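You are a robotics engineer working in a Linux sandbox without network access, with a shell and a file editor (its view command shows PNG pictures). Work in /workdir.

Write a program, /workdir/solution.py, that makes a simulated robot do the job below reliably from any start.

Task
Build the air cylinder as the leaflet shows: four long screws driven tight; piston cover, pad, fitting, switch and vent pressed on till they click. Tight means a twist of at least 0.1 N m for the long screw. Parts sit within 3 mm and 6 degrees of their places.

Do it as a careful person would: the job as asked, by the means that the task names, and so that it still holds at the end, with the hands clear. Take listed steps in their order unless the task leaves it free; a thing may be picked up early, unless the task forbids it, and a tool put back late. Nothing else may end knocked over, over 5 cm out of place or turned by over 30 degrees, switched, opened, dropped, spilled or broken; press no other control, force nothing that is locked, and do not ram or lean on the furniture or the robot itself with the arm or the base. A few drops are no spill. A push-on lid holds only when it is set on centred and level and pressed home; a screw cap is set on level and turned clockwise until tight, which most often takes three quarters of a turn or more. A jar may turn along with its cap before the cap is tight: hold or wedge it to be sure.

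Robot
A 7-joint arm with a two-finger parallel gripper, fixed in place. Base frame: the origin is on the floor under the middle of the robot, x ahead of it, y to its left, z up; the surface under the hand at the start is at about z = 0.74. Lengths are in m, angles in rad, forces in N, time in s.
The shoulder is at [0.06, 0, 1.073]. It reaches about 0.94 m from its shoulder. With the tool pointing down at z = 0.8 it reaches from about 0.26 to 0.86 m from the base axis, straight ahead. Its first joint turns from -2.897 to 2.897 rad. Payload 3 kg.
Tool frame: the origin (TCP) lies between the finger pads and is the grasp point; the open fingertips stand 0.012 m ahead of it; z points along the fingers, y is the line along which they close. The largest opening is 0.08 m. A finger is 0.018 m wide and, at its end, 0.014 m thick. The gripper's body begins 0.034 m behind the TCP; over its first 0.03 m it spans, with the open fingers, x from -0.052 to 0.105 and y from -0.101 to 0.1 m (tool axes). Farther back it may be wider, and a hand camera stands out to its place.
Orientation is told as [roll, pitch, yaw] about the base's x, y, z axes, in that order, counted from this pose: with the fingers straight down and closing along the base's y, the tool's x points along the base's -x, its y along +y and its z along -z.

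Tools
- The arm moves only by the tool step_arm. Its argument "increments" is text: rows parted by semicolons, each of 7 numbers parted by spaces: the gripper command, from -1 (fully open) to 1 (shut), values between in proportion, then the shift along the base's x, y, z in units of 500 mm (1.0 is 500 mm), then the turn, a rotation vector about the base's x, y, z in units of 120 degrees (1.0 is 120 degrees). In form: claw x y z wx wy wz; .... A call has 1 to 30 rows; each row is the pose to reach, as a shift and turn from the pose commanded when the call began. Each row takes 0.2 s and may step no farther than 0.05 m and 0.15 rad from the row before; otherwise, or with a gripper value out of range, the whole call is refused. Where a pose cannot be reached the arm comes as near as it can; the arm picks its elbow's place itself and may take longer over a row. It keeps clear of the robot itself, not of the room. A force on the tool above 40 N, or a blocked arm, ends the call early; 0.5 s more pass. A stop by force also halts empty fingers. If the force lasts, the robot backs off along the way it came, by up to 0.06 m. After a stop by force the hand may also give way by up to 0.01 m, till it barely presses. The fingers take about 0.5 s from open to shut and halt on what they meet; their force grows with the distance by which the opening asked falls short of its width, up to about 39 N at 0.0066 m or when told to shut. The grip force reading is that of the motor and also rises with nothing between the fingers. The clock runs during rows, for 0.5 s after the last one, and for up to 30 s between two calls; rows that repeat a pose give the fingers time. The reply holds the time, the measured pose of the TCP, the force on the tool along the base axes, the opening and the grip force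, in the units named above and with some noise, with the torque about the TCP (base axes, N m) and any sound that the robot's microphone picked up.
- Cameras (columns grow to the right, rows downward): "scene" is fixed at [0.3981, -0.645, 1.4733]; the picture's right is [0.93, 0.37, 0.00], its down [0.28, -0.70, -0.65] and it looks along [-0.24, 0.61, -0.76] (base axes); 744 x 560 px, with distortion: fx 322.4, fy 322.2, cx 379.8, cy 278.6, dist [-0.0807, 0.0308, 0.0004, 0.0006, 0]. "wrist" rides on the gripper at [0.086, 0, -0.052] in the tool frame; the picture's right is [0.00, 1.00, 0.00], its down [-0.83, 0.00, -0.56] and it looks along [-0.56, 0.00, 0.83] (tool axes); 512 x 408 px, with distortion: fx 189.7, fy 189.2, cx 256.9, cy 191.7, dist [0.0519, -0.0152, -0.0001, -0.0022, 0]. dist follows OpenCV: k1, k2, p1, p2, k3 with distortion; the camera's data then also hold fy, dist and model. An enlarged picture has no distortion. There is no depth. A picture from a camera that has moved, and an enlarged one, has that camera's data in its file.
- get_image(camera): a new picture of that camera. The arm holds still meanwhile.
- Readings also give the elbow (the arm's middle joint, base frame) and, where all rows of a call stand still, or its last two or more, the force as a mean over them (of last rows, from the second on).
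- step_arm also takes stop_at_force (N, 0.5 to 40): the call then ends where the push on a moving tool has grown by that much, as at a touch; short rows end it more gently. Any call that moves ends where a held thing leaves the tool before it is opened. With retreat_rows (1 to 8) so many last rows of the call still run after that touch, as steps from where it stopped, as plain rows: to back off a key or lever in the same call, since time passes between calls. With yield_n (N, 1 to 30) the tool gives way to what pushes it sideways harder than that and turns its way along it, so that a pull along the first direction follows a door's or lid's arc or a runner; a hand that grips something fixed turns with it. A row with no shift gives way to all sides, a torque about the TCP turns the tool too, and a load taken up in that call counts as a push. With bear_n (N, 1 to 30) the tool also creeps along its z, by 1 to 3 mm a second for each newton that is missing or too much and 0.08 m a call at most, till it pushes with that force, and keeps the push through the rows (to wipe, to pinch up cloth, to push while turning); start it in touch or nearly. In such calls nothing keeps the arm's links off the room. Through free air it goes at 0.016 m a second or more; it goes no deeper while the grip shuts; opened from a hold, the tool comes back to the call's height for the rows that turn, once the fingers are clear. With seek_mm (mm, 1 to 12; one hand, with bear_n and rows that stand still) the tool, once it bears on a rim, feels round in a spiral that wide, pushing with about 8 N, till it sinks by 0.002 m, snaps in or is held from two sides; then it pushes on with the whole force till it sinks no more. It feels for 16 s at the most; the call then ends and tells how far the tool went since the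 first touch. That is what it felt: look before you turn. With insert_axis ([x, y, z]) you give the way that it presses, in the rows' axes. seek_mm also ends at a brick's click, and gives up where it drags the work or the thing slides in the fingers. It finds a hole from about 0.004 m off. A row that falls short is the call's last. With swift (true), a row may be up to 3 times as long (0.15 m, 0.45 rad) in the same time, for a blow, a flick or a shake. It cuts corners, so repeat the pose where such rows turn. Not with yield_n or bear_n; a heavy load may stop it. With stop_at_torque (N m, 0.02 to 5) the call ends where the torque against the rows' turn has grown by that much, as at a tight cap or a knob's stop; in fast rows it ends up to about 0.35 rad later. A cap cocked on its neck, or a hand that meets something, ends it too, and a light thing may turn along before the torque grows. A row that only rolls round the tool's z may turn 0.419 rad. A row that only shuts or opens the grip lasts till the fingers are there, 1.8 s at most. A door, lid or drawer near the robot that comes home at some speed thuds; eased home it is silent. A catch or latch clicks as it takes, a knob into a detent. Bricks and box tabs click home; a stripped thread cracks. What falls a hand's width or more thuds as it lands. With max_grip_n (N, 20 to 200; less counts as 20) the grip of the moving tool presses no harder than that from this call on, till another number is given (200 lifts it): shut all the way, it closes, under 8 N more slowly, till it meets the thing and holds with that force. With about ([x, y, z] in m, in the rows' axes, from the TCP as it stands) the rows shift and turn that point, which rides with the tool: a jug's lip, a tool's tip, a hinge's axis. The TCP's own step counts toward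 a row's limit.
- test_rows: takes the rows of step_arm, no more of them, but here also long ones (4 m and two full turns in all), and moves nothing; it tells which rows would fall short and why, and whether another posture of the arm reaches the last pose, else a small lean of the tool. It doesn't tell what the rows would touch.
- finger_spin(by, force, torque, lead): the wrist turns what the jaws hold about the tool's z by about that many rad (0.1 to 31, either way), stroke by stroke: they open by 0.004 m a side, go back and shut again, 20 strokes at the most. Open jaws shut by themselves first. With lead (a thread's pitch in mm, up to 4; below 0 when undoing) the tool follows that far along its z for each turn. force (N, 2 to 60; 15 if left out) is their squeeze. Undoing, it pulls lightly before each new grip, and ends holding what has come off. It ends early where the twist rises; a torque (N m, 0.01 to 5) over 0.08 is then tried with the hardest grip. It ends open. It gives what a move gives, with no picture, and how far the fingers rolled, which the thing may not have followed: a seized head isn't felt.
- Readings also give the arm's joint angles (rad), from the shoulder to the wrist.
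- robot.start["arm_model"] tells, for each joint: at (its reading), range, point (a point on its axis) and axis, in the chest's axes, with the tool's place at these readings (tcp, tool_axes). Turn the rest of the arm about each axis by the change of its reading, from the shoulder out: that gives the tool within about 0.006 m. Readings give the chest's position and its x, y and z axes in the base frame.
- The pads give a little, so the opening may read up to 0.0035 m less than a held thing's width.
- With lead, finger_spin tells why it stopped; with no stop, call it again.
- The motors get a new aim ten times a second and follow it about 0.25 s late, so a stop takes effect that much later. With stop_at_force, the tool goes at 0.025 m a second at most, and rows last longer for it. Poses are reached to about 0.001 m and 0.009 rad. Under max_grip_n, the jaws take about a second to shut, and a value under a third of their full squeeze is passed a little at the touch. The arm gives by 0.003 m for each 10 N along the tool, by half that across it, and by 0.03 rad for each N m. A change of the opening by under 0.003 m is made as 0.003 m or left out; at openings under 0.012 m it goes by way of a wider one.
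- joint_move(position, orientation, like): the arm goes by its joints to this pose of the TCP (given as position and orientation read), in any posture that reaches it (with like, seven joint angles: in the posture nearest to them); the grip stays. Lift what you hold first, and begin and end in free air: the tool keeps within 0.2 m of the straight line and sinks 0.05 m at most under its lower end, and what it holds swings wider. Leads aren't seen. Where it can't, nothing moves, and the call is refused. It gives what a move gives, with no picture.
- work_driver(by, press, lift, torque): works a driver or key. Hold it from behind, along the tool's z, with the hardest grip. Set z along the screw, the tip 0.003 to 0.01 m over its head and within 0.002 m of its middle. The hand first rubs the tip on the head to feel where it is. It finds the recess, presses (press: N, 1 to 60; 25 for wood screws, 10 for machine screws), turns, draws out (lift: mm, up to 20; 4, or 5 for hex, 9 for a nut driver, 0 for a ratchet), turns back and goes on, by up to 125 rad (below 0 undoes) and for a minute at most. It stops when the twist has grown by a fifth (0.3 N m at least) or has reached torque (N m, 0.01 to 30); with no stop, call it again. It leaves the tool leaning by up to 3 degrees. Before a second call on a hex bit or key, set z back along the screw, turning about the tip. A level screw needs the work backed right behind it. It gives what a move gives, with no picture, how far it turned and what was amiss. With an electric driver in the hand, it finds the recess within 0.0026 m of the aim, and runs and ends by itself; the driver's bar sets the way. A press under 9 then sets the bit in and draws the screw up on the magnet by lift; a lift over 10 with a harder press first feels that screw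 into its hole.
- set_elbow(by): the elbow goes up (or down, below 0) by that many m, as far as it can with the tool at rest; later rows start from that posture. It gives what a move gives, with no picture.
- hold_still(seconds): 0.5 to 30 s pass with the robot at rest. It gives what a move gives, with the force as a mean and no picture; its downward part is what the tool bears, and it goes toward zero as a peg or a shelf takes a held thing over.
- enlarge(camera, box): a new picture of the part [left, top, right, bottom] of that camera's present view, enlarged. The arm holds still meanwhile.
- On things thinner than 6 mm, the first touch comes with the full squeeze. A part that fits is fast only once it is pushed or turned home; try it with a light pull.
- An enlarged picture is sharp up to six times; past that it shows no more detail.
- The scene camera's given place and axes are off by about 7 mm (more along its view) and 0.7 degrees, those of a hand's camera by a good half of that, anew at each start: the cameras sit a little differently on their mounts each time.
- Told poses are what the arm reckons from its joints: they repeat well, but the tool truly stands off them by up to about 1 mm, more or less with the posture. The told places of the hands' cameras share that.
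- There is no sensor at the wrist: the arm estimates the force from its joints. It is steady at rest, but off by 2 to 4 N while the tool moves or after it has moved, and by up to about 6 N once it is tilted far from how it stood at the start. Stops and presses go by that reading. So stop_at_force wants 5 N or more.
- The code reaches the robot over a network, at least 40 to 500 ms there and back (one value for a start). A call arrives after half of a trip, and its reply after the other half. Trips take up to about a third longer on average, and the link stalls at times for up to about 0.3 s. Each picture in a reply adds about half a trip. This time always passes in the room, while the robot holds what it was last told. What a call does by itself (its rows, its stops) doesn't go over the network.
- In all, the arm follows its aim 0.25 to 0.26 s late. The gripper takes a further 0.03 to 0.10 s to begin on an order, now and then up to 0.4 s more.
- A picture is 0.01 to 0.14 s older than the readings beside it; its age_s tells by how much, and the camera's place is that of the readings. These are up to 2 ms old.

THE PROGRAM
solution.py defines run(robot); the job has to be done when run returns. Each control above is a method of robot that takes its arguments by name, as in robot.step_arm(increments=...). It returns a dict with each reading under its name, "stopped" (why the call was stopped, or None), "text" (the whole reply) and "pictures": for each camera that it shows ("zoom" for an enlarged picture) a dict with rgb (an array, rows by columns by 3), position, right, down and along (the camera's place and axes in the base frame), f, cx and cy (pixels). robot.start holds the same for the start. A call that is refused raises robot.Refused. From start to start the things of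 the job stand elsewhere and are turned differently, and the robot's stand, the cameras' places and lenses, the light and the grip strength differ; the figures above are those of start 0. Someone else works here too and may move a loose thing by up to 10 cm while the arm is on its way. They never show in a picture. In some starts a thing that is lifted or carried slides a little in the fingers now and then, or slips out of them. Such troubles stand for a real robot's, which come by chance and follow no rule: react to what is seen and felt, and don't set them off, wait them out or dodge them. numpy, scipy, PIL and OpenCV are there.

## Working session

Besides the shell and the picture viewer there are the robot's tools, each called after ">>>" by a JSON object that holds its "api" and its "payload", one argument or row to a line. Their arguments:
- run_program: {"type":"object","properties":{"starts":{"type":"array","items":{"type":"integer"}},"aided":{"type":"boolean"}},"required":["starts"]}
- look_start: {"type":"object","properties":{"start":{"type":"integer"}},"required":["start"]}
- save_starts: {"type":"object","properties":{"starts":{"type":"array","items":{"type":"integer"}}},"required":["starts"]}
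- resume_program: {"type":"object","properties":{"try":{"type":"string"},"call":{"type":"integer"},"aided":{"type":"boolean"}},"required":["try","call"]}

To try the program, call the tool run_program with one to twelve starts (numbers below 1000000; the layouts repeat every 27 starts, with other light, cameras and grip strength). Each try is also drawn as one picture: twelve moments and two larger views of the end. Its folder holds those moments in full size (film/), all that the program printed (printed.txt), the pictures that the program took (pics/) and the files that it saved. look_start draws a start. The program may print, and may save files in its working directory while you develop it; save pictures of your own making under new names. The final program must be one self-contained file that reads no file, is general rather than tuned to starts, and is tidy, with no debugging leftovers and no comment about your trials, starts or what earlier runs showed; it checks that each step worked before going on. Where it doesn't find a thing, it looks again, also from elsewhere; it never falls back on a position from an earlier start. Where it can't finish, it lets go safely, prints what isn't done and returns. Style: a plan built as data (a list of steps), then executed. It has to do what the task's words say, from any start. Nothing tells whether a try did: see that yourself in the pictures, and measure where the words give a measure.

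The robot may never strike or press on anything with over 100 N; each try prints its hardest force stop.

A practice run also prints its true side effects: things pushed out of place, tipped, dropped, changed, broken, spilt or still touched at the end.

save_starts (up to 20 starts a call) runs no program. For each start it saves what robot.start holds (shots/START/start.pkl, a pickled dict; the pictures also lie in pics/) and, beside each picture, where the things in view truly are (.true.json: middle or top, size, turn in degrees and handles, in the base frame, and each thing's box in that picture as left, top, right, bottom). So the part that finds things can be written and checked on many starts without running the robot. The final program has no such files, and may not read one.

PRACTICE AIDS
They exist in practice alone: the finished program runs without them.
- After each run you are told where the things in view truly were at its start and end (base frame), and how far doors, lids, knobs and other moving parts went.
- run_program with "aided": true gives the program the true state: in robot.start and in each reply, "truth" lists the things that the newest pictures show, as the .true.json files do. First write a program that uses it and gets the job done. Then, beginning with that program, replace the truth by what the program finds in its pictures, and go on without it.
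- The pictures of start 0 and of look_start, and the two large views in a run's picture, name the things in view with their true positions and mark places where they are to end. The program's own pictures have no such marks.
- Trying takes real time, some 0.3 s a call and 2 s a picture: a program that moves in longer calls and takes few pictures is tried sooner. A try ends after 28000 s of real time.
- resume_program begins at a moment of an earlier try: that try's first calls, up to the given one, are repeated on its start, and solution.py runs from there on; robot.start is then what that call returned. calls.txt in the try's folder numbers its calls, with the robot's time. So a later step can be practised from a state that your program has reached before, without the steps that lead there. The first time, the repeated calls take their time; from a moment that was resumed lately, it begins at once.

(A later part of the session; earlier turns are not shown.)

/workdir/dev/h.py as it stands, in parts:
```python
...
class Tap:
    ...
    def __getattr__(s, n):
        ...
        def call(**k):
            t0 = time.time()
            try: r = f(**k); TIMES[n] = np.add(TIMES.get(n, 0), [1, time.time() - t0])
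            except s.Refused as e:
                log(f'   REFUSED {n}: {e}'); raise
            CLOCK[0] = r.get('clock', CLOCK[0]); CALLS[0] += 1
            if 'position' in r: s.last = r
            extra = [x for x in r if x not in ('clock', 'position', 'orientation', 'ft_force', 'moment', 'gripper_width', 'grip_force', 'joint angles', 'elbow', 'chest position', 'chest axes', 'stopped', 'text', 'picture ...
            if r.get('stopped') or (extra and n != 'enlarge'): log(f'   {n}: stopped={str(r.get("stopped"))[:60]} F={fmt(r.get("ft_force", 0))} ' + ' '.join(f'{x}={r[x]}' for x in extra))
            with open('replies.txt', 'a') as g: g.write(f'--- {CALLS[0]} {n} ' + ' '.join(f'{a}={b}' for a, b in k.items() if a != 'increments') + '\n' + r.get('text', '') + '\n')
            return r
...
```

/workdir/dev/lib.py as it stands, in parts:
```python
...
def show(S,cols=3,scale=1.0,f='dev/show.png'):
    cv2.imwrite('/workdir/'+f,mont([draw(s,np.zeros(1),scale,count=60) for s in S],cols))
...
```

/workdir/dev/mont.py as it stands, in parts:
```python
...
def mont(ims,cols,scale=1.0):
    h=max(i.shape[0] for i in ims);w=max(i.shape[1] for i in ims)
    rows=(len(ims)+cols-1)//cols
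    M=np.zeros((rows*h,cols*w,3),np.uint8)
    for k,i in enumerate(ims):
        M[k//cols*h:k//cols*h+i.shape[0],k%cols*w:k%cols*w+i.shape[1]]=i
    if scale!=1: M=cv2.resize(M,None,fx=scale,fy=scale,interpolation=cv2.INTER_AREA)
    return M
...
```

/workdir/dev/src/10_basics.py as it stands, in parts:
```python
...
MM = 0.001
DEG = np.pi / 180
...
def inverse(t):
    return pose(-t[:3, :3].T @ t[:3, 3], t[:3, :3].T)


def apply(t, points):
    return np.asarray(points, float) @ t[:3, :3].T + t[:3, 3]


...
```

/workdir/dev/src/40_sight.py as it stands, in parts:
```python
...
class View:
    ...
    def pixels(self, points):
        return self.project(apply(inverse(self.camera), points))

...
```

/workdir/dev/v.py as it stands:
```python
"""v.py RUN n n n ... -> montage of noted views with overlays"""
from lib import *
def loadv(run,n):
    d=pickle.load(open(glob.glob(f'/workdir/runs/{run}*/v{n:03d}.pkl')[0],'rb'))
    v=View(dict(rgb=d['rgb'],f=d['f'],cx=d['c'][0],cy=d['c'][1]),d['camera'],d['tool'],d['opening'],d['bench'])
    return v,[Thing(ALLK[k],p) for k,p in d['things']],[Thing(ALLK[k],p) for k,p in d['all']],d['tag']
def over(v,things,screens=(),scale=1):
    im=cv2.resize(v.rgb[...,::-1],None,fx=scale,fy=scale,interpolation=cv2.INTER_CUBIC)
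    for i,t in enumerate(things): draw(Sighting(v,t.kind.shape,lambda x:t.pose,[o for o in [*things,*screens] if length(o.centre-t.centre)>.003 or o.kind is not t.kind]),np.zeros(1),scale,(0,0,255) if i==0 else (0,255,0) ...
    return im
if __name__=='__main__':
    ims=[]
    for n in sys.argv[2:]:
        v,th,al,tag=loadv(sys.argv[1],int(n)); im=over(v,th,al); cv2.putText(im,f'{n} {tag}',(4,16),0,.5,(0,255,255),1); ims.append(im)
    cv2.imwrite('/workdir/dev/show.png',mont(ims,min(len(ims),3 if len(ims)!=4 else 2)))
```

```bash
cd /workdir && sed -i "s/not x.startswith(('joints allow', 'stopped in'))/not x.startswith(('joints allow', 'stopped in', 'stops so far'))/" dev/h.py; grep -v '  found\|rehearsed\|stopped=None' runs/032_start31/log.txt | cut -c1-170 | sed -n 66,90p; export OMP_NUM_THREADS=1 OPENBLAS_NUM_THREADS=1; python3 dev/v.py 032_start97 8 9 10 11 12; cp dev/show.png dev/show2.png; python3 dev/v.py 032_start31 8 9 10 11 12 13
```

```text
 233.2 aim rank=0.00 support=[0.39 0.37 0.28] moved=[0.64 -0.23 1.10] turned=0.55 shift=[-0.09 -0.04 0.04] #13
 235.9    step_arm: stopped=stopped in row 3: the force on the tool changed by as much a F=[-1.50 -1.60 1.80] stops so far=1, the hardest at 40 N
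 236.9 lowered short=3.11 fall=5.49 force=[-3.20 -3.00 9.30]
 253.9 felt short=0.81 aside=[-0.88 2.11 0.81] force=[0.70 -5.90 11.10]
 257.3 locate fitting score=0.15 off=[0.00 0.00 0.00] lean=0.01 yaw=0.00 shift=[0.01 0.09 0.12] #14
 265.3 touch fitting height=-8.57 force=[2.50 -1.20 2.10]
 266.7 TROUBLE the fitting has gone astray 
 554.0 Transfer front cap cost=1.24 opening=69.60 tilt=-16.74
 560.2   confirm pad score=0.36 shift=[-0.21 0.15 -0.03]
 560.2   confirm front cap score=0.40 shift=[-0.05 0.37 -0.01]
 562.3   confirm front cap score=0.36 shift=[0.47 0.23 0.66] #15
 566.9 grip front cap short=0.72 opening=57.70 width=57.60
 582.1   confirm front cap score=0.39 shift=[-0.63 3.26 -1.24]
 735.5 Transfer rod cost=0.00 opening=30.00 tilt=-0.00
 739.8   confirm seal score=0.50 shift=[0.06 -0.23 -0.01]
 739.8   confirm bumper score=0.46 shift=[0.05 -0.18 -0.00]
 739.8   confirm piston cover score=0.48 shift=[0.00 -0.26 -0.00]
 739.8   confirm rod score=0.39 shift=[0.59 -0.35 0.00]
 741.3   confirm rod score=0.39 shift=[-0.02 -0.02 -0.08] #16
 745.9 grip rod short=0.23 opening=15.60 width=16.00
 756.9   confirm rod score=0.42 shift=[0.09 0.00 -0.30]
 910.7 Transfer barrel cost=0.01 opening=62.00 tilt=0.00
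 915.6   confirm seal score=0.51 shift=[0.14 -0.28 -0.00]
 915.6   confirm spring score=0.36 shift=[1.43 -0.83 0.01]
 915.6   confirm barrel score=0.38 shift=[-0.37 0.23 -0.03]
```

View /workdir/dev/show2.png

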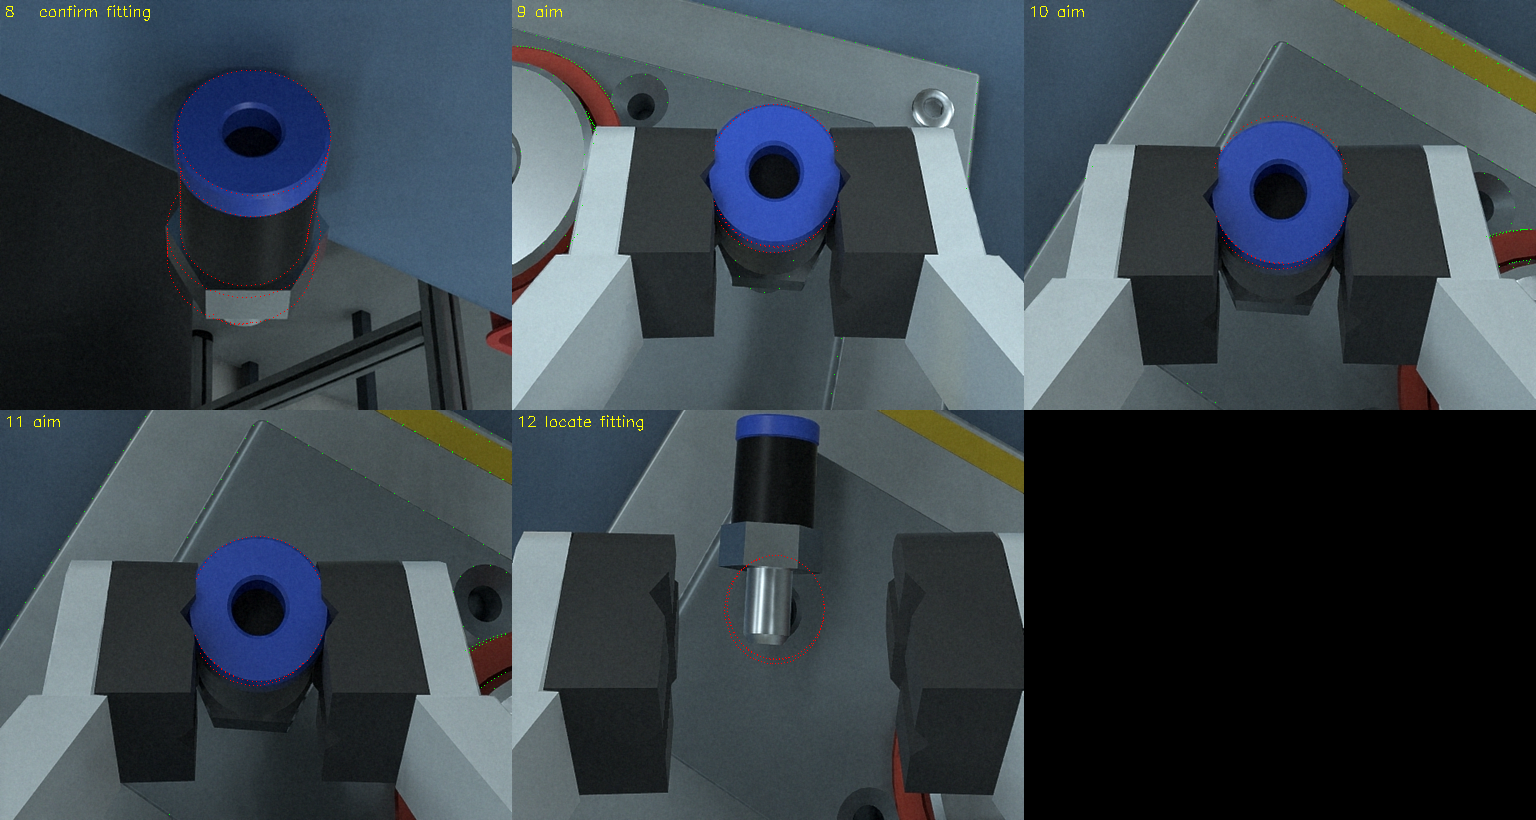

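View /workdir/dev/show.png

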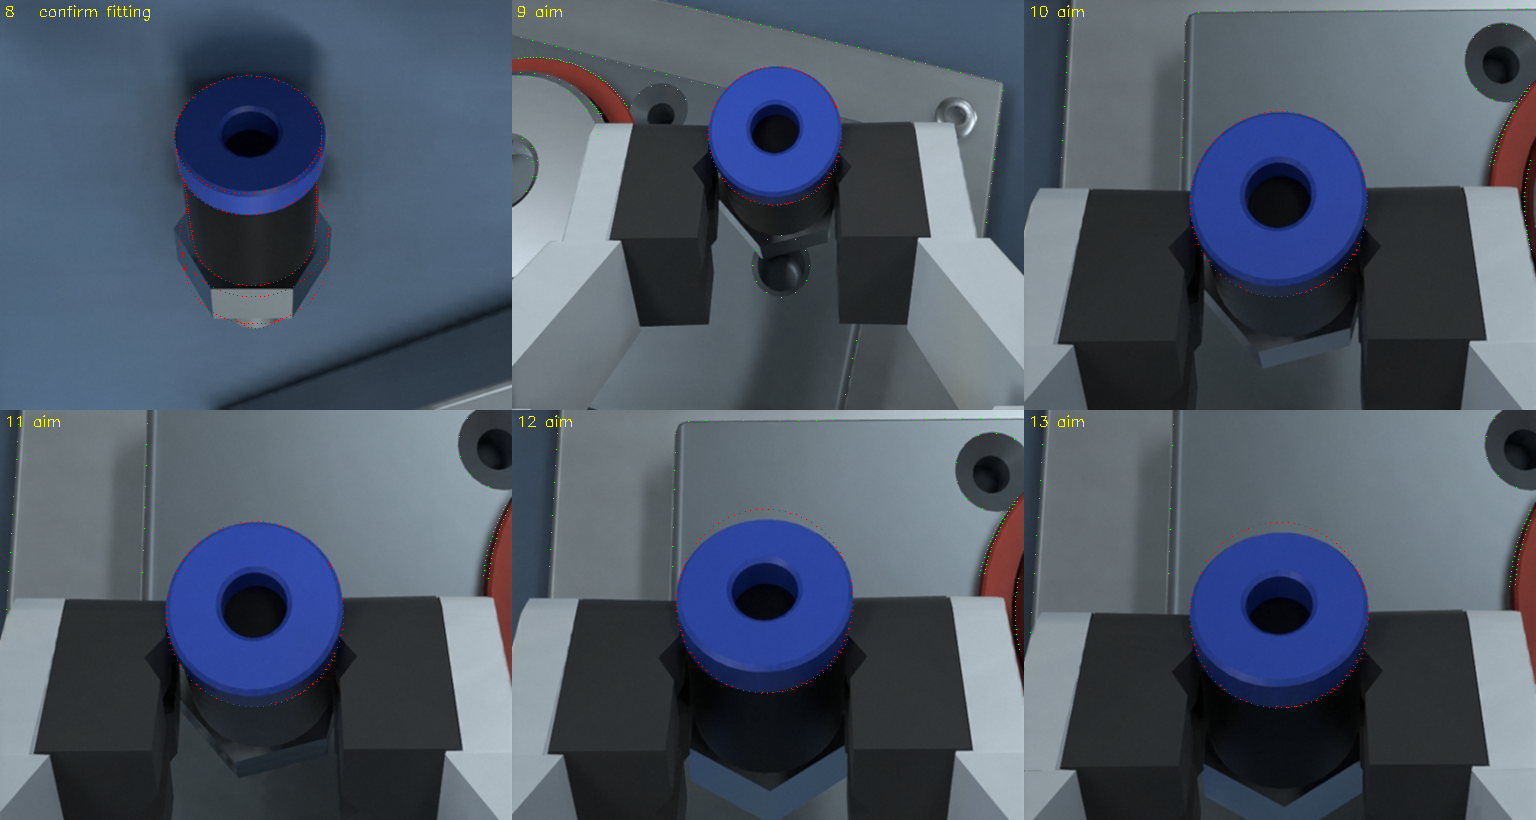

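```bash
cd /workdir && export OMP_NUM_THREADS=1 OPENBLAS_NUM_THREADS=1; cat > dev/f1.py <<'EOF'
from v import *
ims=[]
for run,n in [('032_start31',9),('032_start97',9),('032_start97',11)]:
    v,th,al,tag=loadv(run,n); t=th[0]; h=inverse(v.tool)@t.pose
    print(run,n,'hold axis',h[:3,2],'origin',h[:3,3]/MM,'tilt',np.arctan2(v.tool[2,0],-v.tool[2,2])/DEG, 'f',v.f)
    im=over(v,[t],[],3); c=(v.pixels(apply(t.pose,[0,0,.03]))*3).astype(int)
    ims.append(im[max(0,c[1]-330):max(0,c[1]-330)+760,c[0]-300:c[0]+300])
cv2.imwrite('dev/show.png',np.hstack(ims))
EOF
python3 dev/f1.py; grep -h 'plan fitting\|plan vent' -A14 runs/032_start{59,63,69,125}/log.txt runs/030*/log.txt | grep 'plan\|aim\|lowered\|felt\|grip' | cut -c1-150
```

```text
032_start31 9 hold axis [ 0.7845  0.0054 -0.6201] origin [-16.5451  -0.1535  27.9028] tilt 69.83499129503554 f 821.4
032_start97 9 hold axis [ 0.8538 -0.0059 -0.5206] origin [-24.3691   0.2757  23.7038] tilt 70.30851177428714 f 794.6
032_start97 11 hold axis [ 0.8455 -0.0049 -0.534 ] origin [-26.2349   0.1663  26.0797] tilt 58.400109115385455 f 834.6
 145.4 plan fitting cost=[2.46 2.29] fall=5.33 tilt=[-10.95 80.00]
 157.0 grip fitting short=0.04 opening=13.60 width=15.00
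 771.0 plan vent cost=[0.69 1.36] fall=1.00 tilt=[37.26 -54.99]
 786.6 grip vent short=0.37 opening=15.00 width=16.00
 795.0 aim rank=1.00 support=[0.43 0.53 0.55] moved=[0.52 -0.30 -0.93] turned=2.53 shift=[-1.23 -0.26 -0.63] #95
 796.8 aim rank=0.00 support=[0.50 0.50 0.50] moved=[0.21 -0.02 -0.16] turned=0.14 shift=[-0.64 0.15 0.39] #96
 124.4 plan fitting cost=[2.39 2.16] fall=5.26 tilt=[-10.39 79.97]
 137.3 grip fitting short=0.09 opening=13.90 width=15.00
 148.5 aim rank=0.00 support=[0.52 0.48 0.43] moved=[0.19 0.38 -1.00] turned=0.15 shift=[-0.60 -1.03 -0.48] #7
 150.0 aim rank=0.00 support=[0.49 0.46 0.44] moved=[-0.00 0.40 -0.91] turned=0.16 shift=[-0.03 -0.79 -0.10] #8
 152.2 lowered short=0.04 fall=5.26 force=[2.30 -4.10 -0.80]
 706.8 plan vent cost=[0.42 1.12] fall=3.86 tilt=[16.86 -74.97]
 720.1 grip vent short=0.06 opening=14.90 width=16.00
 729.1 aim rank=1.00 support=[0.44 0.48 0.49] moved=[0.16 0.35 -0.72] turned=1.80 shift=[-0.75 -0.77 -0.31] #90
 731.0 aim rank=0.00 support=[0.50 0.50 0.50] moved=[-0.09 0.04 0.08] turned=0.11 shift=[-0.34 -0.77 0.48] #91
 733.7 lowered short=0.30 fall=3.86 force=[1.40 -2.50 1.20]
  92.2 plan fitting cost=[2.85 2.04] fall=5.42 tilt=[-10.75 80.00]
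 105.0 grip fitting short=-0.62 opening=13.70 width=15.00
 116.6 aim rank=0.00 support=[0.49 0.49 0.47] moved=[0.39 0.20 -1.41] turned=0.05 shift=[1.06 0.44 -0.51] #6
 118.0 aim rank=0.00 support=[0.49 0.48 0.47] moved=[0.41 0.19 -1.44] turned=0.07 shift=[1.36 0.02 0.19] #7
 119.5 lowered short=-0.29 fall=5.42 force=[1.90 -0.40 3.80]
 122.8 plan fitting cost=[1.49 0.94] fall=1.81 tilt=[40.77 -50.00]
 136.5 grip fitting short=0.28 opening=13.80 width=15.00
 145.7 aim rank=0.00 support=[0.40 0.41 0.41] moved=[0.58 -0.16 -0.35] turned=0.20 shift=[0.35 0.49 0.15] #7
 147.9 aim rank=0.00 support=[0.42 0.43 0.43] moved=[0.67 -0.24 -0.33] turned=0.38 shift=[-0.31 0.35 0.20] #8
 150.3 lowered short=-0.15 fall=1.81 force=[0.10 0.40 -2.00]
 949.7 plan vent cost=[4.61 1.73] fall=0.00 tilt=[-17.46 75.01]
 963.1 grip vent short=-0.82 opening=15.10 width=16.00
 972.5 aim rank=0.00 support=[0.45 0.37 0.38] moved=[-0.40 -0.25 -0.83] turned=0.39 shift=[-0.29 0.06 -0.47] #94
 975.3 aim rank=0.00 support=[0.44 0.36 0.43] moved=[-0.43 -0.25 -0.79] turned=0.47 shift=[-0.13 -0.02 -0.45] #95
 980.7 lowered short=0.61 fall=0.00 force=[1.80 2.70 0.40]
 271.0 plan fitting cost=[0.97 1.13] fall=5.31 tilt=[-25.78 64.99]
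 286.4 grip fitting short=0.30 opening=13.60 width=15.00
 295.2 aim rank=2.00 support=[0.37 0.45 0.55] moved=[-1.89 -0.21 2.26] turned=3.72 shift=[-0.12 0.18 -0.22] #9
 296.8 aim rank=0.00 support=[0.53 0.54 0.58] moved=[-0.08 -0.07 0.12] turned=0.12 shift=[-0.13 0.08 -0.46] #10
 301.3 lowered short=4.43 fall=5.31 force=[-1.50 3.80 1.30]
 303.6 aim rank=0.00 support=[0.55 0.56 0.57] moved=[-0.07 -0.08 0.18] turned=0.12 shift=[-0.10 0.18 -0.19] #11
 305.4 aim rank=0.00 support=[0.54 0.54 0.59] moved=[-0.06 -0.08 0.19] turned=0.12 shift=[-0.17 0.14 -0.29] #12
 356.4 plan fitting cost=[0.86 1.11] fall=4.80 tilt=[-23.18 64.99]
 368.6 grip fitting short=-0.24 opening=15.60 width=15.00
 377.2 aim rank=0.00 support=[0.45 0.43 0.48] moved=[-0.04 0.16 2.01] turned=1.23 shift=[-0.12 0.14 -0.14] #22
 379.0 aim rank=1.00 support=[0.38 0.49 0.52] moved=[-0.16 0.16 2.13] turned=1.39 shift=[-0.28 0.05 -0.37] #23
 382.9 lowered short=4.31 fall=4.80 force=[-3.30 1.30 9.70]
 385.2 aim rank=2.00 support=[0.41 0.46 0.51] moved=[2.01 -0.19 1.23] turned=8.48 shift=[-0.16 0.13 -0.33] #24
 390.0 aim rank=1.00 support=[0.50 0.59 0.60] moved=[0.45 -0.00 0.45] turned=1.99 shift=[-0.10 0.17 -0.36] #25
 391.9 aim rank=0.00 support=[0.60 0.60 0.57] moved=[-0.02 0.00 0.04] turned=0.05 shift=[-0.12 0.28 -0.50] #26
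 445.2 plan fitting cost=[0.90 0.96] fall=2.65 tilt=[-15.87 64.99]
 450.5 plan fitting cost=[0.89 1.24] fall=5.93 tilt=[-25.14 64.99]
 461.4 grip fitting short=-0.38 opening=13.60 width=15.00
 470.2 aim rank=2.00 support=[0.36 0.41 0.52] moved=[-1.83 -0.28 2.85] turned=3.37 shift=[-0.07 0.29 -0.22] #36
 471.9 aim rank=0.00 support=[0.53 0.53 0.53] moved=[-0.06 -0.06 0.09] turned=0.15 shift=[-0.07 0.39 -0.44] #37
 475.8 lowered short=3.50 fall=5.93 force=[-4.90 3.40 10.70]
 478.1 aim rank=0.00 support=[0.55 0.55 0.56] moved=[-0.05 -0.08 0.14] turned=0.19 shift=[-0.14 0.16 -0.23] #38
 479.9 aim rank=0.00 support=[0.54 0.53 0.55] moved=[-0.02 -0.06 0.14] turned=0.14 shift=[-0.19 -0.02 -0.32] #39
 484.1 lowered short=9.52 fall=0.00 force=[-1.00 3.20 1.80]
1170.4 plan vent cost=[0.30 1.08] fall=0.48 tilt=[-1.99 89.99]
1183.9 grip vent short=0.11 opening=15.20 width=16.00
1191.8 aim rank=0.00 support=[0.43 0.43 0.43] moved=[-0.06 -0.21 -0.06] turned=0.51 shift=[-0.05 0.03 -0.80] #132
1194.1 aim rank=0.00 support=[0.41 0.41 0.42] moved=[0.02 -0.22 -0.10] turned=0.55 shift=[0.04 -0.13 -0.50] #133
1198.9 lowered short=1.04 fall=0.48 force=[-3.40 2.30 5.70]
 154.2 plan fitting cost=[0.88 1.44] fall=5.92 tilt=[40.93 -50.00]
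 168.5 grip fitting short=-0.35 opening=13.80 width=15.00
 177.5 aim rank=0.00 support=[0.48 0.51 0.51] moved=[0.42 -0.16 -0.47] turned=0.48 shift=[-0.62 -0.25 0.27] #8
 179.1 aim rank=0.00 support=[0.45 0.46 0.42] moved=[-0.05 -0.14 -0.18] turned=0.30 shift=[-0.39 0.22 0.48] #9
 182.4 lowered short=0.45 fall=5.92 force=[0.00 -2.20 -0.30]
 765.0 plan vent cost=[0.28 1.82] fall=0.00 tilt=[0.18 90.00]
 776.1 grip vent short=0.14 opening=15.10 width=16.00
 784.2 aim rank=0.00 support=[0.41 0.43 0.43] moved=[-0.41 -0.26 -0.53] turned=0.60 shift=[-0.15 0.55 -1.47] #92
 786.3 aim rank=0.00 support=[0.40 0.42 0.42] moved=[-0.31 -0.22 -0.58] turned=0.63 shift=[-0.28 0.12 -0.90] #93
 790.1 lowered short=1.81 fall=0.00 force=[1.10 3.50 1.70]
```

View /workdir/dev/show.png

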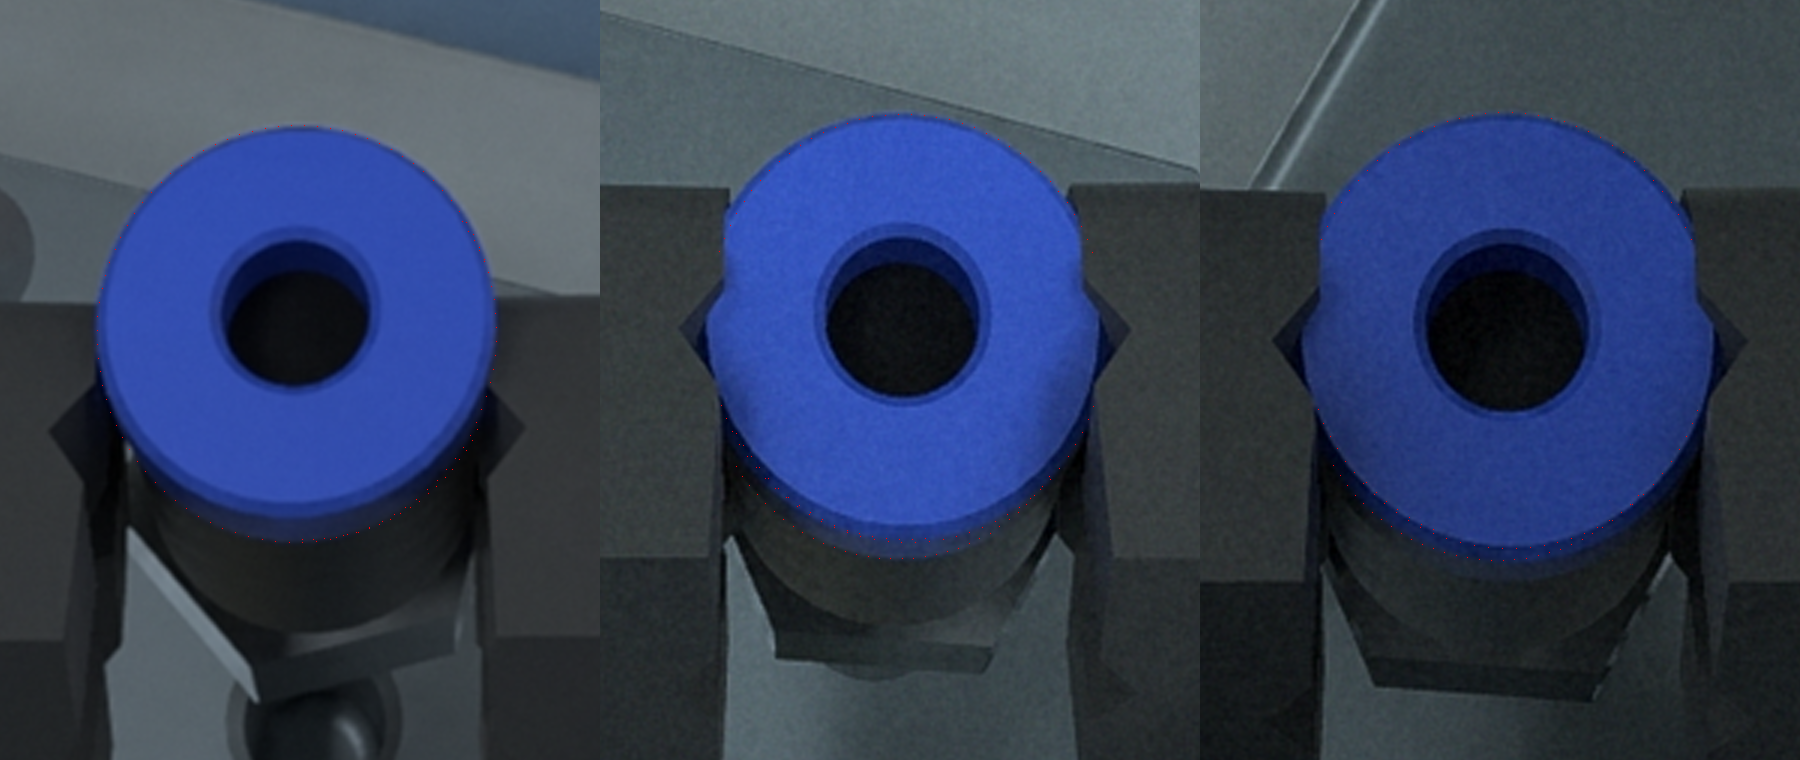

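```bash
cd /workdir && for s in 59 125 69 63; do echo "=== $s"; grep -v '  found\|rehearsed\|stopped=None' runs/032_start$s/log.txt | grep -v '  confirm' | grep -B9 -A4 'TROUBLE' | cut -c1-150 | head -75; done
```

```text
=== 59
 324.4 lowered short=-0.57 fall=85.79 force=[1.60 1.10 -0.70]
 326.7 locate piston cover score=0.77 off=[-0.22 -0.02 0.39] lean=0.51 yaw=0.00 shift=[0.43 0.05 -0.36] #36
 326.7 == STATE 12 call 224 real 523: press the piston cover on till it clicks
 337.3    step_arm: stopped=stopped in row 4: the force on the tool changed by as much a F=[-1.10 -0.90 4.10] heard=snap stops so far=2, the hardest a
 337.3 touch piston cover height=-0.02 force=[-1.10 -0.90 4.10]
 339.1 == STATE 13 call 229 real 534: put the spring in its place
 339.1 plan spring cost=[0.01 2.12] fall=50.30 tilt=[-0.00 -0.01]
 347.1   nearby spring here=0.22 there=0.22 shift=[-0.43 -1.82 0.29]
 352.1 grip spring short=0.07 opening=0.00 width=25.00
 354.4 TROUBLE the spring has gone astray 
 359.4 plan spring cost=[0.01 2.12] fall=50.30 tilt=[0.00 -0.01]
 369.3 grip spring short=0.35 opening=25.30 width=25.00
 373.9 aim rank=0.00 support=[0.54 0.52 0.50] moved=[0.87 -0.34 -1.74] turned=0.21 shift=[-0.28 0.10 -0.13] #39
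 376.2 aim rank=0.00 support=[0.51 0.51 0.50] moved=[0.56 -0.30 -0.52] turned=0.16 shift=[-0.03 -0.25 -0.20] #40
=== 125
 225.1 aim rank=0.00 support=[0.50 0.50 0.33] moved=[-0.30 -0.42 0.73] turned=0.46 shift=[-0.06 0.17 0.03] #15
 227.4 aim rank=0.00 support=[0.46 0.47 0.48] moved=[-0.27 -0.37 0.74] turned=0.40 shift=[-0.10 0.02 -0.07] #16
 230.8 lowered short=0.09 fall=0.00 force=[-0.60 1.30 -1.10]
 234.0 locate rod score=0.45 off=[0.02 -0.30 -0.18] lean=0.16 yaw=0.00 shift=[0.04 -0.07 -0.17] #17
 234.0 == STATE 8 call 125 real 351: put the seal in its place
 234.0 plan seal cost=[0.04 3.34] fall=111.10 tilt=[0.00 -0.00]
 241.8   nearby seal here=0.18 there=0.18 shift=[0.05 -0.02 0.10]
 246.2    step_arm: stopped=stopped in row 3: the force on the tool changed by as much a F=[0.00 1.20 0.30] 
 246.2 grip seal short=6.97 opening=53.60 width=39.30
 249.1 TROUBLE the seal has gone astray 
 254.6 plan seal cost=[0.13 3.34] fall=111.25 tilt=[0.00 -0.00]
 267.6 grip seal short=-0.24 opening=37.70 width=39.30
 272.5 aim rank=0.00 support=[0.65 0.66 0.66] moved=[-0.31 -0.38 0.21] turned=0.16 shift=[-0.30 -0.24 -0.14] #20
 275.0 aim rank=0.00 support=[0.67 0.67 0.67] moved=[-0.23 -0.36 0.23] turned=0.16 shift=[-0.23 -0.16 -0.09] #21
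--
 356.8 locate piston cover score=0.77 off=[-0.13 -0.11 0.27] lean=0.27 yaw=0.00 shift=[0.13 -0.08 0.31] #34
 356.8 == STATE 12 call 206 real 498: press the piston cover on till it clicks
 366.1    step_arm: stopped=stopped in row 5: the force on the tool changed by as much a F=[1.00 -0.10 -1.90] heard=snap
 366.1 touch piston cover height=0.27 force=[1.00 -0.10 -1.90]
 368.2 == STATE 13 call 210 real 507: put the spring in its place
 368.2 plan spring cost=[0.14 2.09] fall=49.65 tilt=[-5.00 -5.00]
 376.4   nearby spring here=0.27 there=0.30 shift=[-2.30 -3.30 -0.12]
 382.8 grip spring short=-0.13 opening=25.00 width=25.00
 384.9    step_arm: stopped=stopped in row 6: the held thing left the tool; the commande F=[0.20 1.00 -0.50] 
 384.9 TROUBLE the spring has gone astray 
 397.5 plan spring cost=[0.15 2.09] fall=49.65 tilt=[-5.00 -5.00]
 403.9   nearby spring here=0.27 there=0.30 shift=[-1.70 -3.05 -0.84]
 411.1 grip spring short=-0.12 opening=24.50 width=25.00
 413.6    step_arm: stopped=stopped in row 8: the held thing left the tool; the commande F=[-0.20 0.60 0.50] 
 413.6 TROUBLE the spring has gone astray 
 427.0 making room for spring 
 427.0 Drag spring cost=1.83 opening=13.75 tilt=5.00
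 436.6   nearby spring here=0.23 there=0.22 shift=[-0.51 0.51 1.63]
 442.6    step_arm: stopped=stopped in row 3: the force on the tool changed by as much a F=[0.30 1.00 1.10] 
 445.8 dragged spring height=-0.75 push=7.80 force=[0.10 1.40 -0.40] went=[65.10 -25.50 -15.80]
 447.5   nearby spring here=0.24 there=0.28 shift=[-21.82 11.28 6.46]
 447.5 plan spring cost=[1.19 1.34] fall=6.78 tilt=[-5.78 84.99]
 454.4   nearby spring here=0.20 there=0.32 shift=[-11.20 1.65 6.06]
 454.4 TROUBLE things about the spring are not where they were 
 454.4 plan spring cost=[0.07 2.13] fall=50.30 tilt=[0.00 -0.01]
 469.1 grip spring short=0.67 opening=24.80 width=25.00
 474.0 aim rank=0.00 support=[0.48 0.46 0.46] moved=[1.09 -0.39 -1.69] turned=0.74 shift=[-0.26 -0.33 -0.28] #39
 477.1 aim rank=0.00 support=[0.51 0.50 0.51] moved=[1.20 -0.38 0.37] turned=0.86 shift=[0.13 -0.25 -0.44] #40
=== 69
 421.6 plan long screw cost=[0.18 1.28] fall=19.58 tilt=[-10.00 -9.99]
 431.3 grip long screw short=0.70 opening=4.30 width=6.00
 438.8 aim rank=0.00 support=[0.66 0.67 0.70] moved=[-0.89 0.15 -1.90] turned=0.06 shift=[0.11 0.66 -0.14] #58
 440.5 aim rank=0.00 support=[0.66 0.66 0.69] moved=[-0.78 0.13 -1.91] turned=0.08 shift=[0.22 0.42 -0.18] #59
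 446.8 lowered short=-0.04 fall=19.58 force=[-0.10 -0.20 2.50]
 449.1 locate long screw score=0.86 off=[-0.05 -0.08 -0.40] lean=0.34 yaw=0.00 shift=[0.19 0.41 0.21] #60
 449.1 == STATE 20 call 312 real 691: put the long screw in its place
 449.1 plan long screw cost=[0.39 1.25] fall=20.78 tilt=[-20.00 -19.99]
 458.8 grip long screw short=0.64 opening=9.70 width=6.00
 461.0 TROUBLE the long screw has gone astray 
 502.5 TROUBLE the hand cannot get at the long screw 
 502.5 TROUBLE the hand cannot get at the long screw 
 502.5 TROUBLE the hand cannot get at the long screw 
 502.5 TROUBLE the hand cannot get at the long screw 
 502.5 TROUBLE the hand cannot get at the long screw 
 502.5 Traceback (most recent call last):
  File "solution.py", line 2457, in run
    job.do(step)
    ~~~~~~^^^^^^
=== 63
 362.0 plan barrel cost=[0.04 1.40] fall=26.36 tilt=[5.00 4.99]
 370.6 grip barrel short=0.75 opening=47.20 width=48.00
 374.3 aim rank=0.00 support=[0.71 0.71 0.71] moved=[-0.27 0.14 0.35] turned=0.23 shift=[-0.19 -0.15 -0.02] #43
 378.6 aim rank=0.00 support=[0.75 0.75 0.75] moved=[-0.14 0.13 0.32] turned=0.20 shift=[-0.07 0.48 -0.40] #44
 381.4 lowered short=0.04 fall=26.36 force=[0.80 -0.60 0.30]
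 384.1 locate barrel score=0.69 off=[0.59 0.27 0.73] lean=0.12 yaw=0.00 shift=[-0.40 0.33 -0.23] #45
 384.1 == STATE 16 call 253 real 597: put the front cap in its place
 384.1 plan front cap cost=[0.97 0.02] fall=0.00 tilt=[20.00 20.00]
 389.9   nearby front cap here=0.04 there=0.56 shift=[46.94 50.22 -1.68]
 389.9 TROUBLE things about the front cap are not where they were 
 389.9 plan front cap cost=[1.10 0.02] fall=0.00 tilt=[18.31 20.00]
 398.8 grip front cap short=0.00 opening=58.10 width=57.60
 408.7 aim rank=2.00 support=[0.45 0.44 0.54] moved=[1.30 0.25 -2.16] turned=2.03 shift=[-0.29 0.02 -0.19] #47
 411.4 aim rank=0.00 support=[0.57 0.57 0.58] moved=[-0.02 0.01 -0.06] turned=0.17 shift=[-0.05 0.34 -0.56] #48
```

```bash
cd /workdir && export OMP_NUM_THREADS=1 OPENBLAS_NUM_THREADS=1; grep -n ' 34[0-9]\.\| 35[0-9]\.\| 36[0-9]\.' runs/032_start59/log.txt | grep -v 'stopped=None' | cut -c1-140; echo; grep ' 23[4-9]\.\| 24[0-9]\.\| 25[0-9]\.\| 26[0-7]\.' runs/032_start125/log.txt | grep -v 'stopped=None' | cut -c1-140; echo;  grep 'spring' runs/032_start125/log.txt | tail -42| cut -c1-140; grep ' 44[9]\.\| 4[5-9][0-9]\.\| 50[0-9]\.' runs/032_start69/log.txt | grep -v 'stopped=None' | cut -c1-140
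```

```text
8:  25.7   found piston cover score=0.56 at=[203.79 350.14 744.42]
9:  25.7   found magnet score=0.55 at=[461.20 360.49 744.57]
332: 345.2   confirm spring score=0.47 shift=[1.32 0.44 -0.01]
334: 347.1   nearby spring here=0.22 there=0.22 shift=[-0.43 -1.82 0.29]
335: 347.1   confirm spring score=0.22 shift=[0.17 0.00 -0.28] #37
339: 352.1 grip spring short=0.07 opening=0.00 width=25.00
342: 354.4 TROUBLE the spring has gone astray 
346: 359.4   found spring score=0.42 at=[189.20 657.69 759.92]
347: 359.4 rehearsed spring cost=[0.01 2.12]
348: 359.4 plan spring cost=[0.01 2.12] fall=50.30 tilt=[0.00 -0.01]
350: 363.1   confirm spring score=0.48 shift=[-1.15 1.17 0.01]
352: 365.0   confirm spring score=0.37 shift=[-0.11 -1.05 -0.03] #38
356: 369.3 grip spring short=0.35 opening=25.30 width=25.00

  29.8   found bush score=0.42 at=[502.29 258.33 750.54]
 234.0 locate rod score=0.45 off=[0.02 -0.30 -0.18] lean=0.16 yaw=0.00 shift=[0.04 -0.07 -0.17] #17
 234.0 == STATE 8 call 125 real 351: put the seal in its place
 234.0 rehearsed seal cost=[0.04 3.34]
 234.0 plan seal cost=[0.04 3.34] fall=111.10 tilt=[0.00 -0.00]
 238.6   confirm seal score=0.51 shift=[-0.16 -0.54 0.01]
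 241.8   nearby seal here=0.18 there=0.18 shift=[0.05 -0.02 0.10]
 241.8   confirm seal score=0.18 shift=[0.06 0.00 -0.08] #18
 246.2    step_arm: stopped=stopped in row 3: the force on the tool changed by as much a F=[0.00 1.20 0.30] 
 246.2 grip seal short=6.97 opening=53.60 width=39.30
 249.1 TROUBLE the seal has gone astray 
 254.6   found seal score=0.52 at=[307.68 686.28 743.95]
 254.6 rehearsed seal cost=[0.13 3.34]
 254.6 plan seal cost=[0.13 3.34] fall=111.25 tilt=[0.00 -0.00]
 259.2   confirm spring score=0.40 shift=[0.78 2.49 0.02]
 259.2   confirm seal score=0.46 shift=[-0.10 -0.11 -0.00]
 262.0   confirm seal score=0.51 shift=[0.10 -0.17 0.04] #19
 267.6 grip seal short=-0.24 opening=37.70 width=39.30

  64.6 found: fixture, leaflet, leaflet, cap holder, switch rack, switch, driver rack, electric driver, hand driver, screw rack, long screw,
  64.6 rehearsed spring cost=[0.16 2.09]
 172.1   confirm spring score=0.35 shift=[-1.30 -0.32 -0.02]
 210.6   confirm spring score=0.32 shift=[-0.75 -3.02 -0.04]
 259.2   confirm spring score=0.40 shift=[0.78 2.49 0.02]
 284.3   confirm spring score=0.42 shift=[-0.46 -0.05 -0.01]
 368.2 == STATE 13 call 210 real 507: put the spring in its place
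 368.2 rehearsed spring cost=[0.14 2.09]
 368.2 plan spring cost=[0.14 2.09] fall=49.65 tilt=[-5.00 -5.00]
 373.9   confirm spring score=0.28 shift=[2.23 2.94 0.03]
 376.4   nearby spring here=0.27 there=0.30 shift=[-2.30 -3.30 -0.12]
 376.4   confirm spring score=0.27 shift=[-0.93 -1.02 0.23] #35
 382.8 grip spring short=-0.13 opening=25.00 width=25.00
 384.9 TROUBLE the spring has gone astray 
 397.5   found spring score=0.38 at=[516.15 654.02 759.72]
 397.5 rehearsed spring cost=[0.15 2.09]
 397.5 plan spring cost=[0.15 2.09] fall=49.65 tilt=[-5.00 -5.00]
 401.3   confirm spring score=0.33 shift=[1.69 3.03 0.03]
 403.9   nearby spring here=0.27 there=0.30 shift=[-1.70 -3.05 -0.84]
 403.9   confirm spring score=0.27 shift=[-0.08 -0.98 -0.02] #36
 411.1 grip spring short=-0.12 opening=24.50 width=25.00
 413.6 TROUBLE the spring has gone astray 
 427.0   found spring score=0.28 at=[399.37 665.18 751.86]
 427.0 making room for spring 
 427.0 Drag spring cost=1.83 opening=13.75 tilt=5.00
 434.1   confirm spring score=0.28 shift=[-1.67 -0.69 0.04]
 436.6   nearby spring here=0.23 there=0.22 shift=[-0.51 0.51 1.63]
 436.6   confirm spring score=0.23 shift=[0.50 0.56 1.50] #37
 445.8 dragged spring height=-0.75 push=7.80 force=[0.10 1.40 -0.40] went=[65.10 -25.50 -15.80]
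 447.5   nearby spring here=0.24 there=0.28 shift=[-21.82 11.28 6.46]
 447.5   confirm spring score=0.24 shift=[-17.51 10.79 0.55]
 447.5 rehearsed spring cost=[1.19 1.34]
 447.5 plan spring cost=[1.19 1.34] fall=6.78 tilt=[-5.78 84.99]
 454.4   nearby spring here=0.20 there=0.32 shift=[-11.20 1.65 6.06]
 454.4   confirm spring score=0.32 shift=[-11.20 1.65 6.06]
 454.4 TROUBLE things about the spring are not where they were 
 454.4 rehearsed spring cost=[0.07 2.13]
 454.4 plan spring cost=[0.07 2.13] fall=50.30 tilt=[0.00 -0.01]
 460.8   confirm spring score=0.38 shift=[4.02 0.11 0.06]
 463.5   confirm spring score=0.32 shift=[-0.13 -0.08 0.70] #38
 469.1 grip spring short=0.67 opening=24.80 width=25.00
 485.4 locate spring score=0.50 off=[0.99 0.16 1.71] lean=0.04 yaw=0.00 shift=[0.00 -0.19 -0.76] #41
  23.7   found switch rack score=0.65 at=[452.45 452.14 751.58]
  23.7   found leaflet score=0.62 at=[756.93 475.57 872.67]
  23.7   found piston cover score=0.51 at=[539.16 503.85 744.38]
 449.1 locate long screw score=0.86 off=[-0.05 -0.08 -0.40] lean=0.34 yaw=0.00 shift=[0.19 0.41 0.21] #60
 449.1 == STATE 20 call 312 real 691: put the long screw in its place
 449.1 rehearsed long screw cost=[0.39 1.25]
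 449.1 plan long screw cost=[0.39 1.25] fall=20.78 tilt=[-20.00 -19.99]
 453.2   confirm long screw score=0.59 shift=[-0.69 -1.16 -0.01]
 454.7   confirm long screw score=0.50 shift=[-0.09 0.10 0.45] #61
 458.8 grip long screw short=0.64 opening=9.70 width=6.00
 461.0 TROUBLE the long screw has gone astray 
 502.5   found long screw score=0.35 at=[942.71 373.16 744.00]
 502.5 rehearsed long screw cost=NONE
 502.5 TROUBLE the hand cannot get at the long screw 
 502.5 rehearsed long screw cost=NONE
 502.5 TROUBLE the hand cannot get at the long screw 
 502.5 rehearsed long screw cost=NONE
 502.5 TROUBLE the hand cannot get at the long screw 
 502.5 rehearsed long screw cost=NONE
 502.5 TROUBLE the hand cannot get at the long screw 
 502.5 rehearsed long screw cost=NONE
 502.5 TROUBLE the hand cannot get at the long screw 
 502.5 Traceback (most recent call last):
```

```bash
cd /workdir && export OMP_NUM_THREADS=1 OPENBLAS_NUM_THREADS=1; cat > dev/vv.py <<'EOF'
"""vv.py run:n run:n ..."""
from v import *
ims=[]
for a in sys.argv[1:]:
    r,n=a.split(':'); v,th,al,tag=loadv(r,int(n)); im=over(v,th,al); cv2.putText(im,f'{a} {tag}',(4,16),0,.5,(0,255,255),1); ims.append(im)
cv2.imwrite('/workdir/dev/show.png',mont(ims,min(len(ims),3 if len(ims)!=4 else 2)))
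EOF
python3 dev/vv.py 032_start59:37 032_start59:38 032_start125:18 032_start125:35 032_start125:36 032_start125:37 032_start125:38 032_start125:39 032_start69:61; ls runs/032_start59 | head -20; ls runs/032_start59/pics | head -5; grep -n "held thing" -B3 -A12 runs/032_start125/replies.txt | cut -c1-260 | head -40
```

```text
calls.txt
film
film.png
log.txt
pics
printed.txt
replies.txt
solution.py
state01.pkl
state02.pkl
state03.pkl
state04.pkl
state05.pkl
state06.pkl
state07.pkl
state08.pkl
state09.pkl
state10.pkl
state11.pkl
state12.pkl
000_scene.json
000_scene.png
000_wrist.json
000_wrist.png
002_zoom.json
2164-joints allow a turn about the tool's z of: [2.269, -3.84]
2165-chest position: [0.0, 0.0, 1.073]
2166-chest axes: [[1.0, 0.0, 0.0], [0.0, 1.0, 0.0], [0.0, 0.0, 1.0]]
2167:stopped in row 6: the held thing left the tool; the commanded pose is now the measured one
2168---- 220 step_arm 
2169-clock: 386.2
2170-position: [0.5124, 0.6575, 0.9517]
2171-orientation: [0.0, -0.091, 0.972]
2172-ft_force: [0.6, 0.0, -1.9]
2173-moment: [0.0, 0.04, 0.03]
2174-gripper_width: 0.0801
2175-grip_force: 0.1
2176-joint angles: [0.944, 0.923, 0.042, 0.983, -0.035, 1.145, 0.009]
2177-elbow: [0.2341, 0.2458, 1.1979]
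2178-joints allow a turn about the tool's z of: [2.269, -3.84]
2179-chest position: [0.0001, 0.0001, 1.073]
--
2316-joints allow a turn about the tool's z of: [2.269, -3.84]
2317-chest position: [0.0, -0.0001, 1.073]
2318-chest axes: [[1.0, 0.0, 0.0], [0.0, 1.0, 0.0], [0.0, 0.0, 1.0]]
2319:stopped in row 8: the held thing left the tool; the commanded pose is now the measured one
2320---- 237 step_arm 
2321-clock: 415.2
2322-position: [0.5199, 0.6547, 0.9528]
2323-orientation: [-0.001, -0.093, 0.962]
2324-ft_force: [0.6, 0.8, -0.1]
2325-moment: [-0.14, 0.2, -0.08]
2326-gripper_width: 0.0797
2327-grip_force: 0.1
2328-joint angles: [0.934, 0.935, 0.047, 0.958, -0.044, 1.157, 0.014]
2329-elbow: [0.2371, 0.2459, 1.1939]
2330-joints allow a turn about the tool's z of: [2.269, -3.84]
2331-chest position: [0.0, 0.0, 1.073]
```

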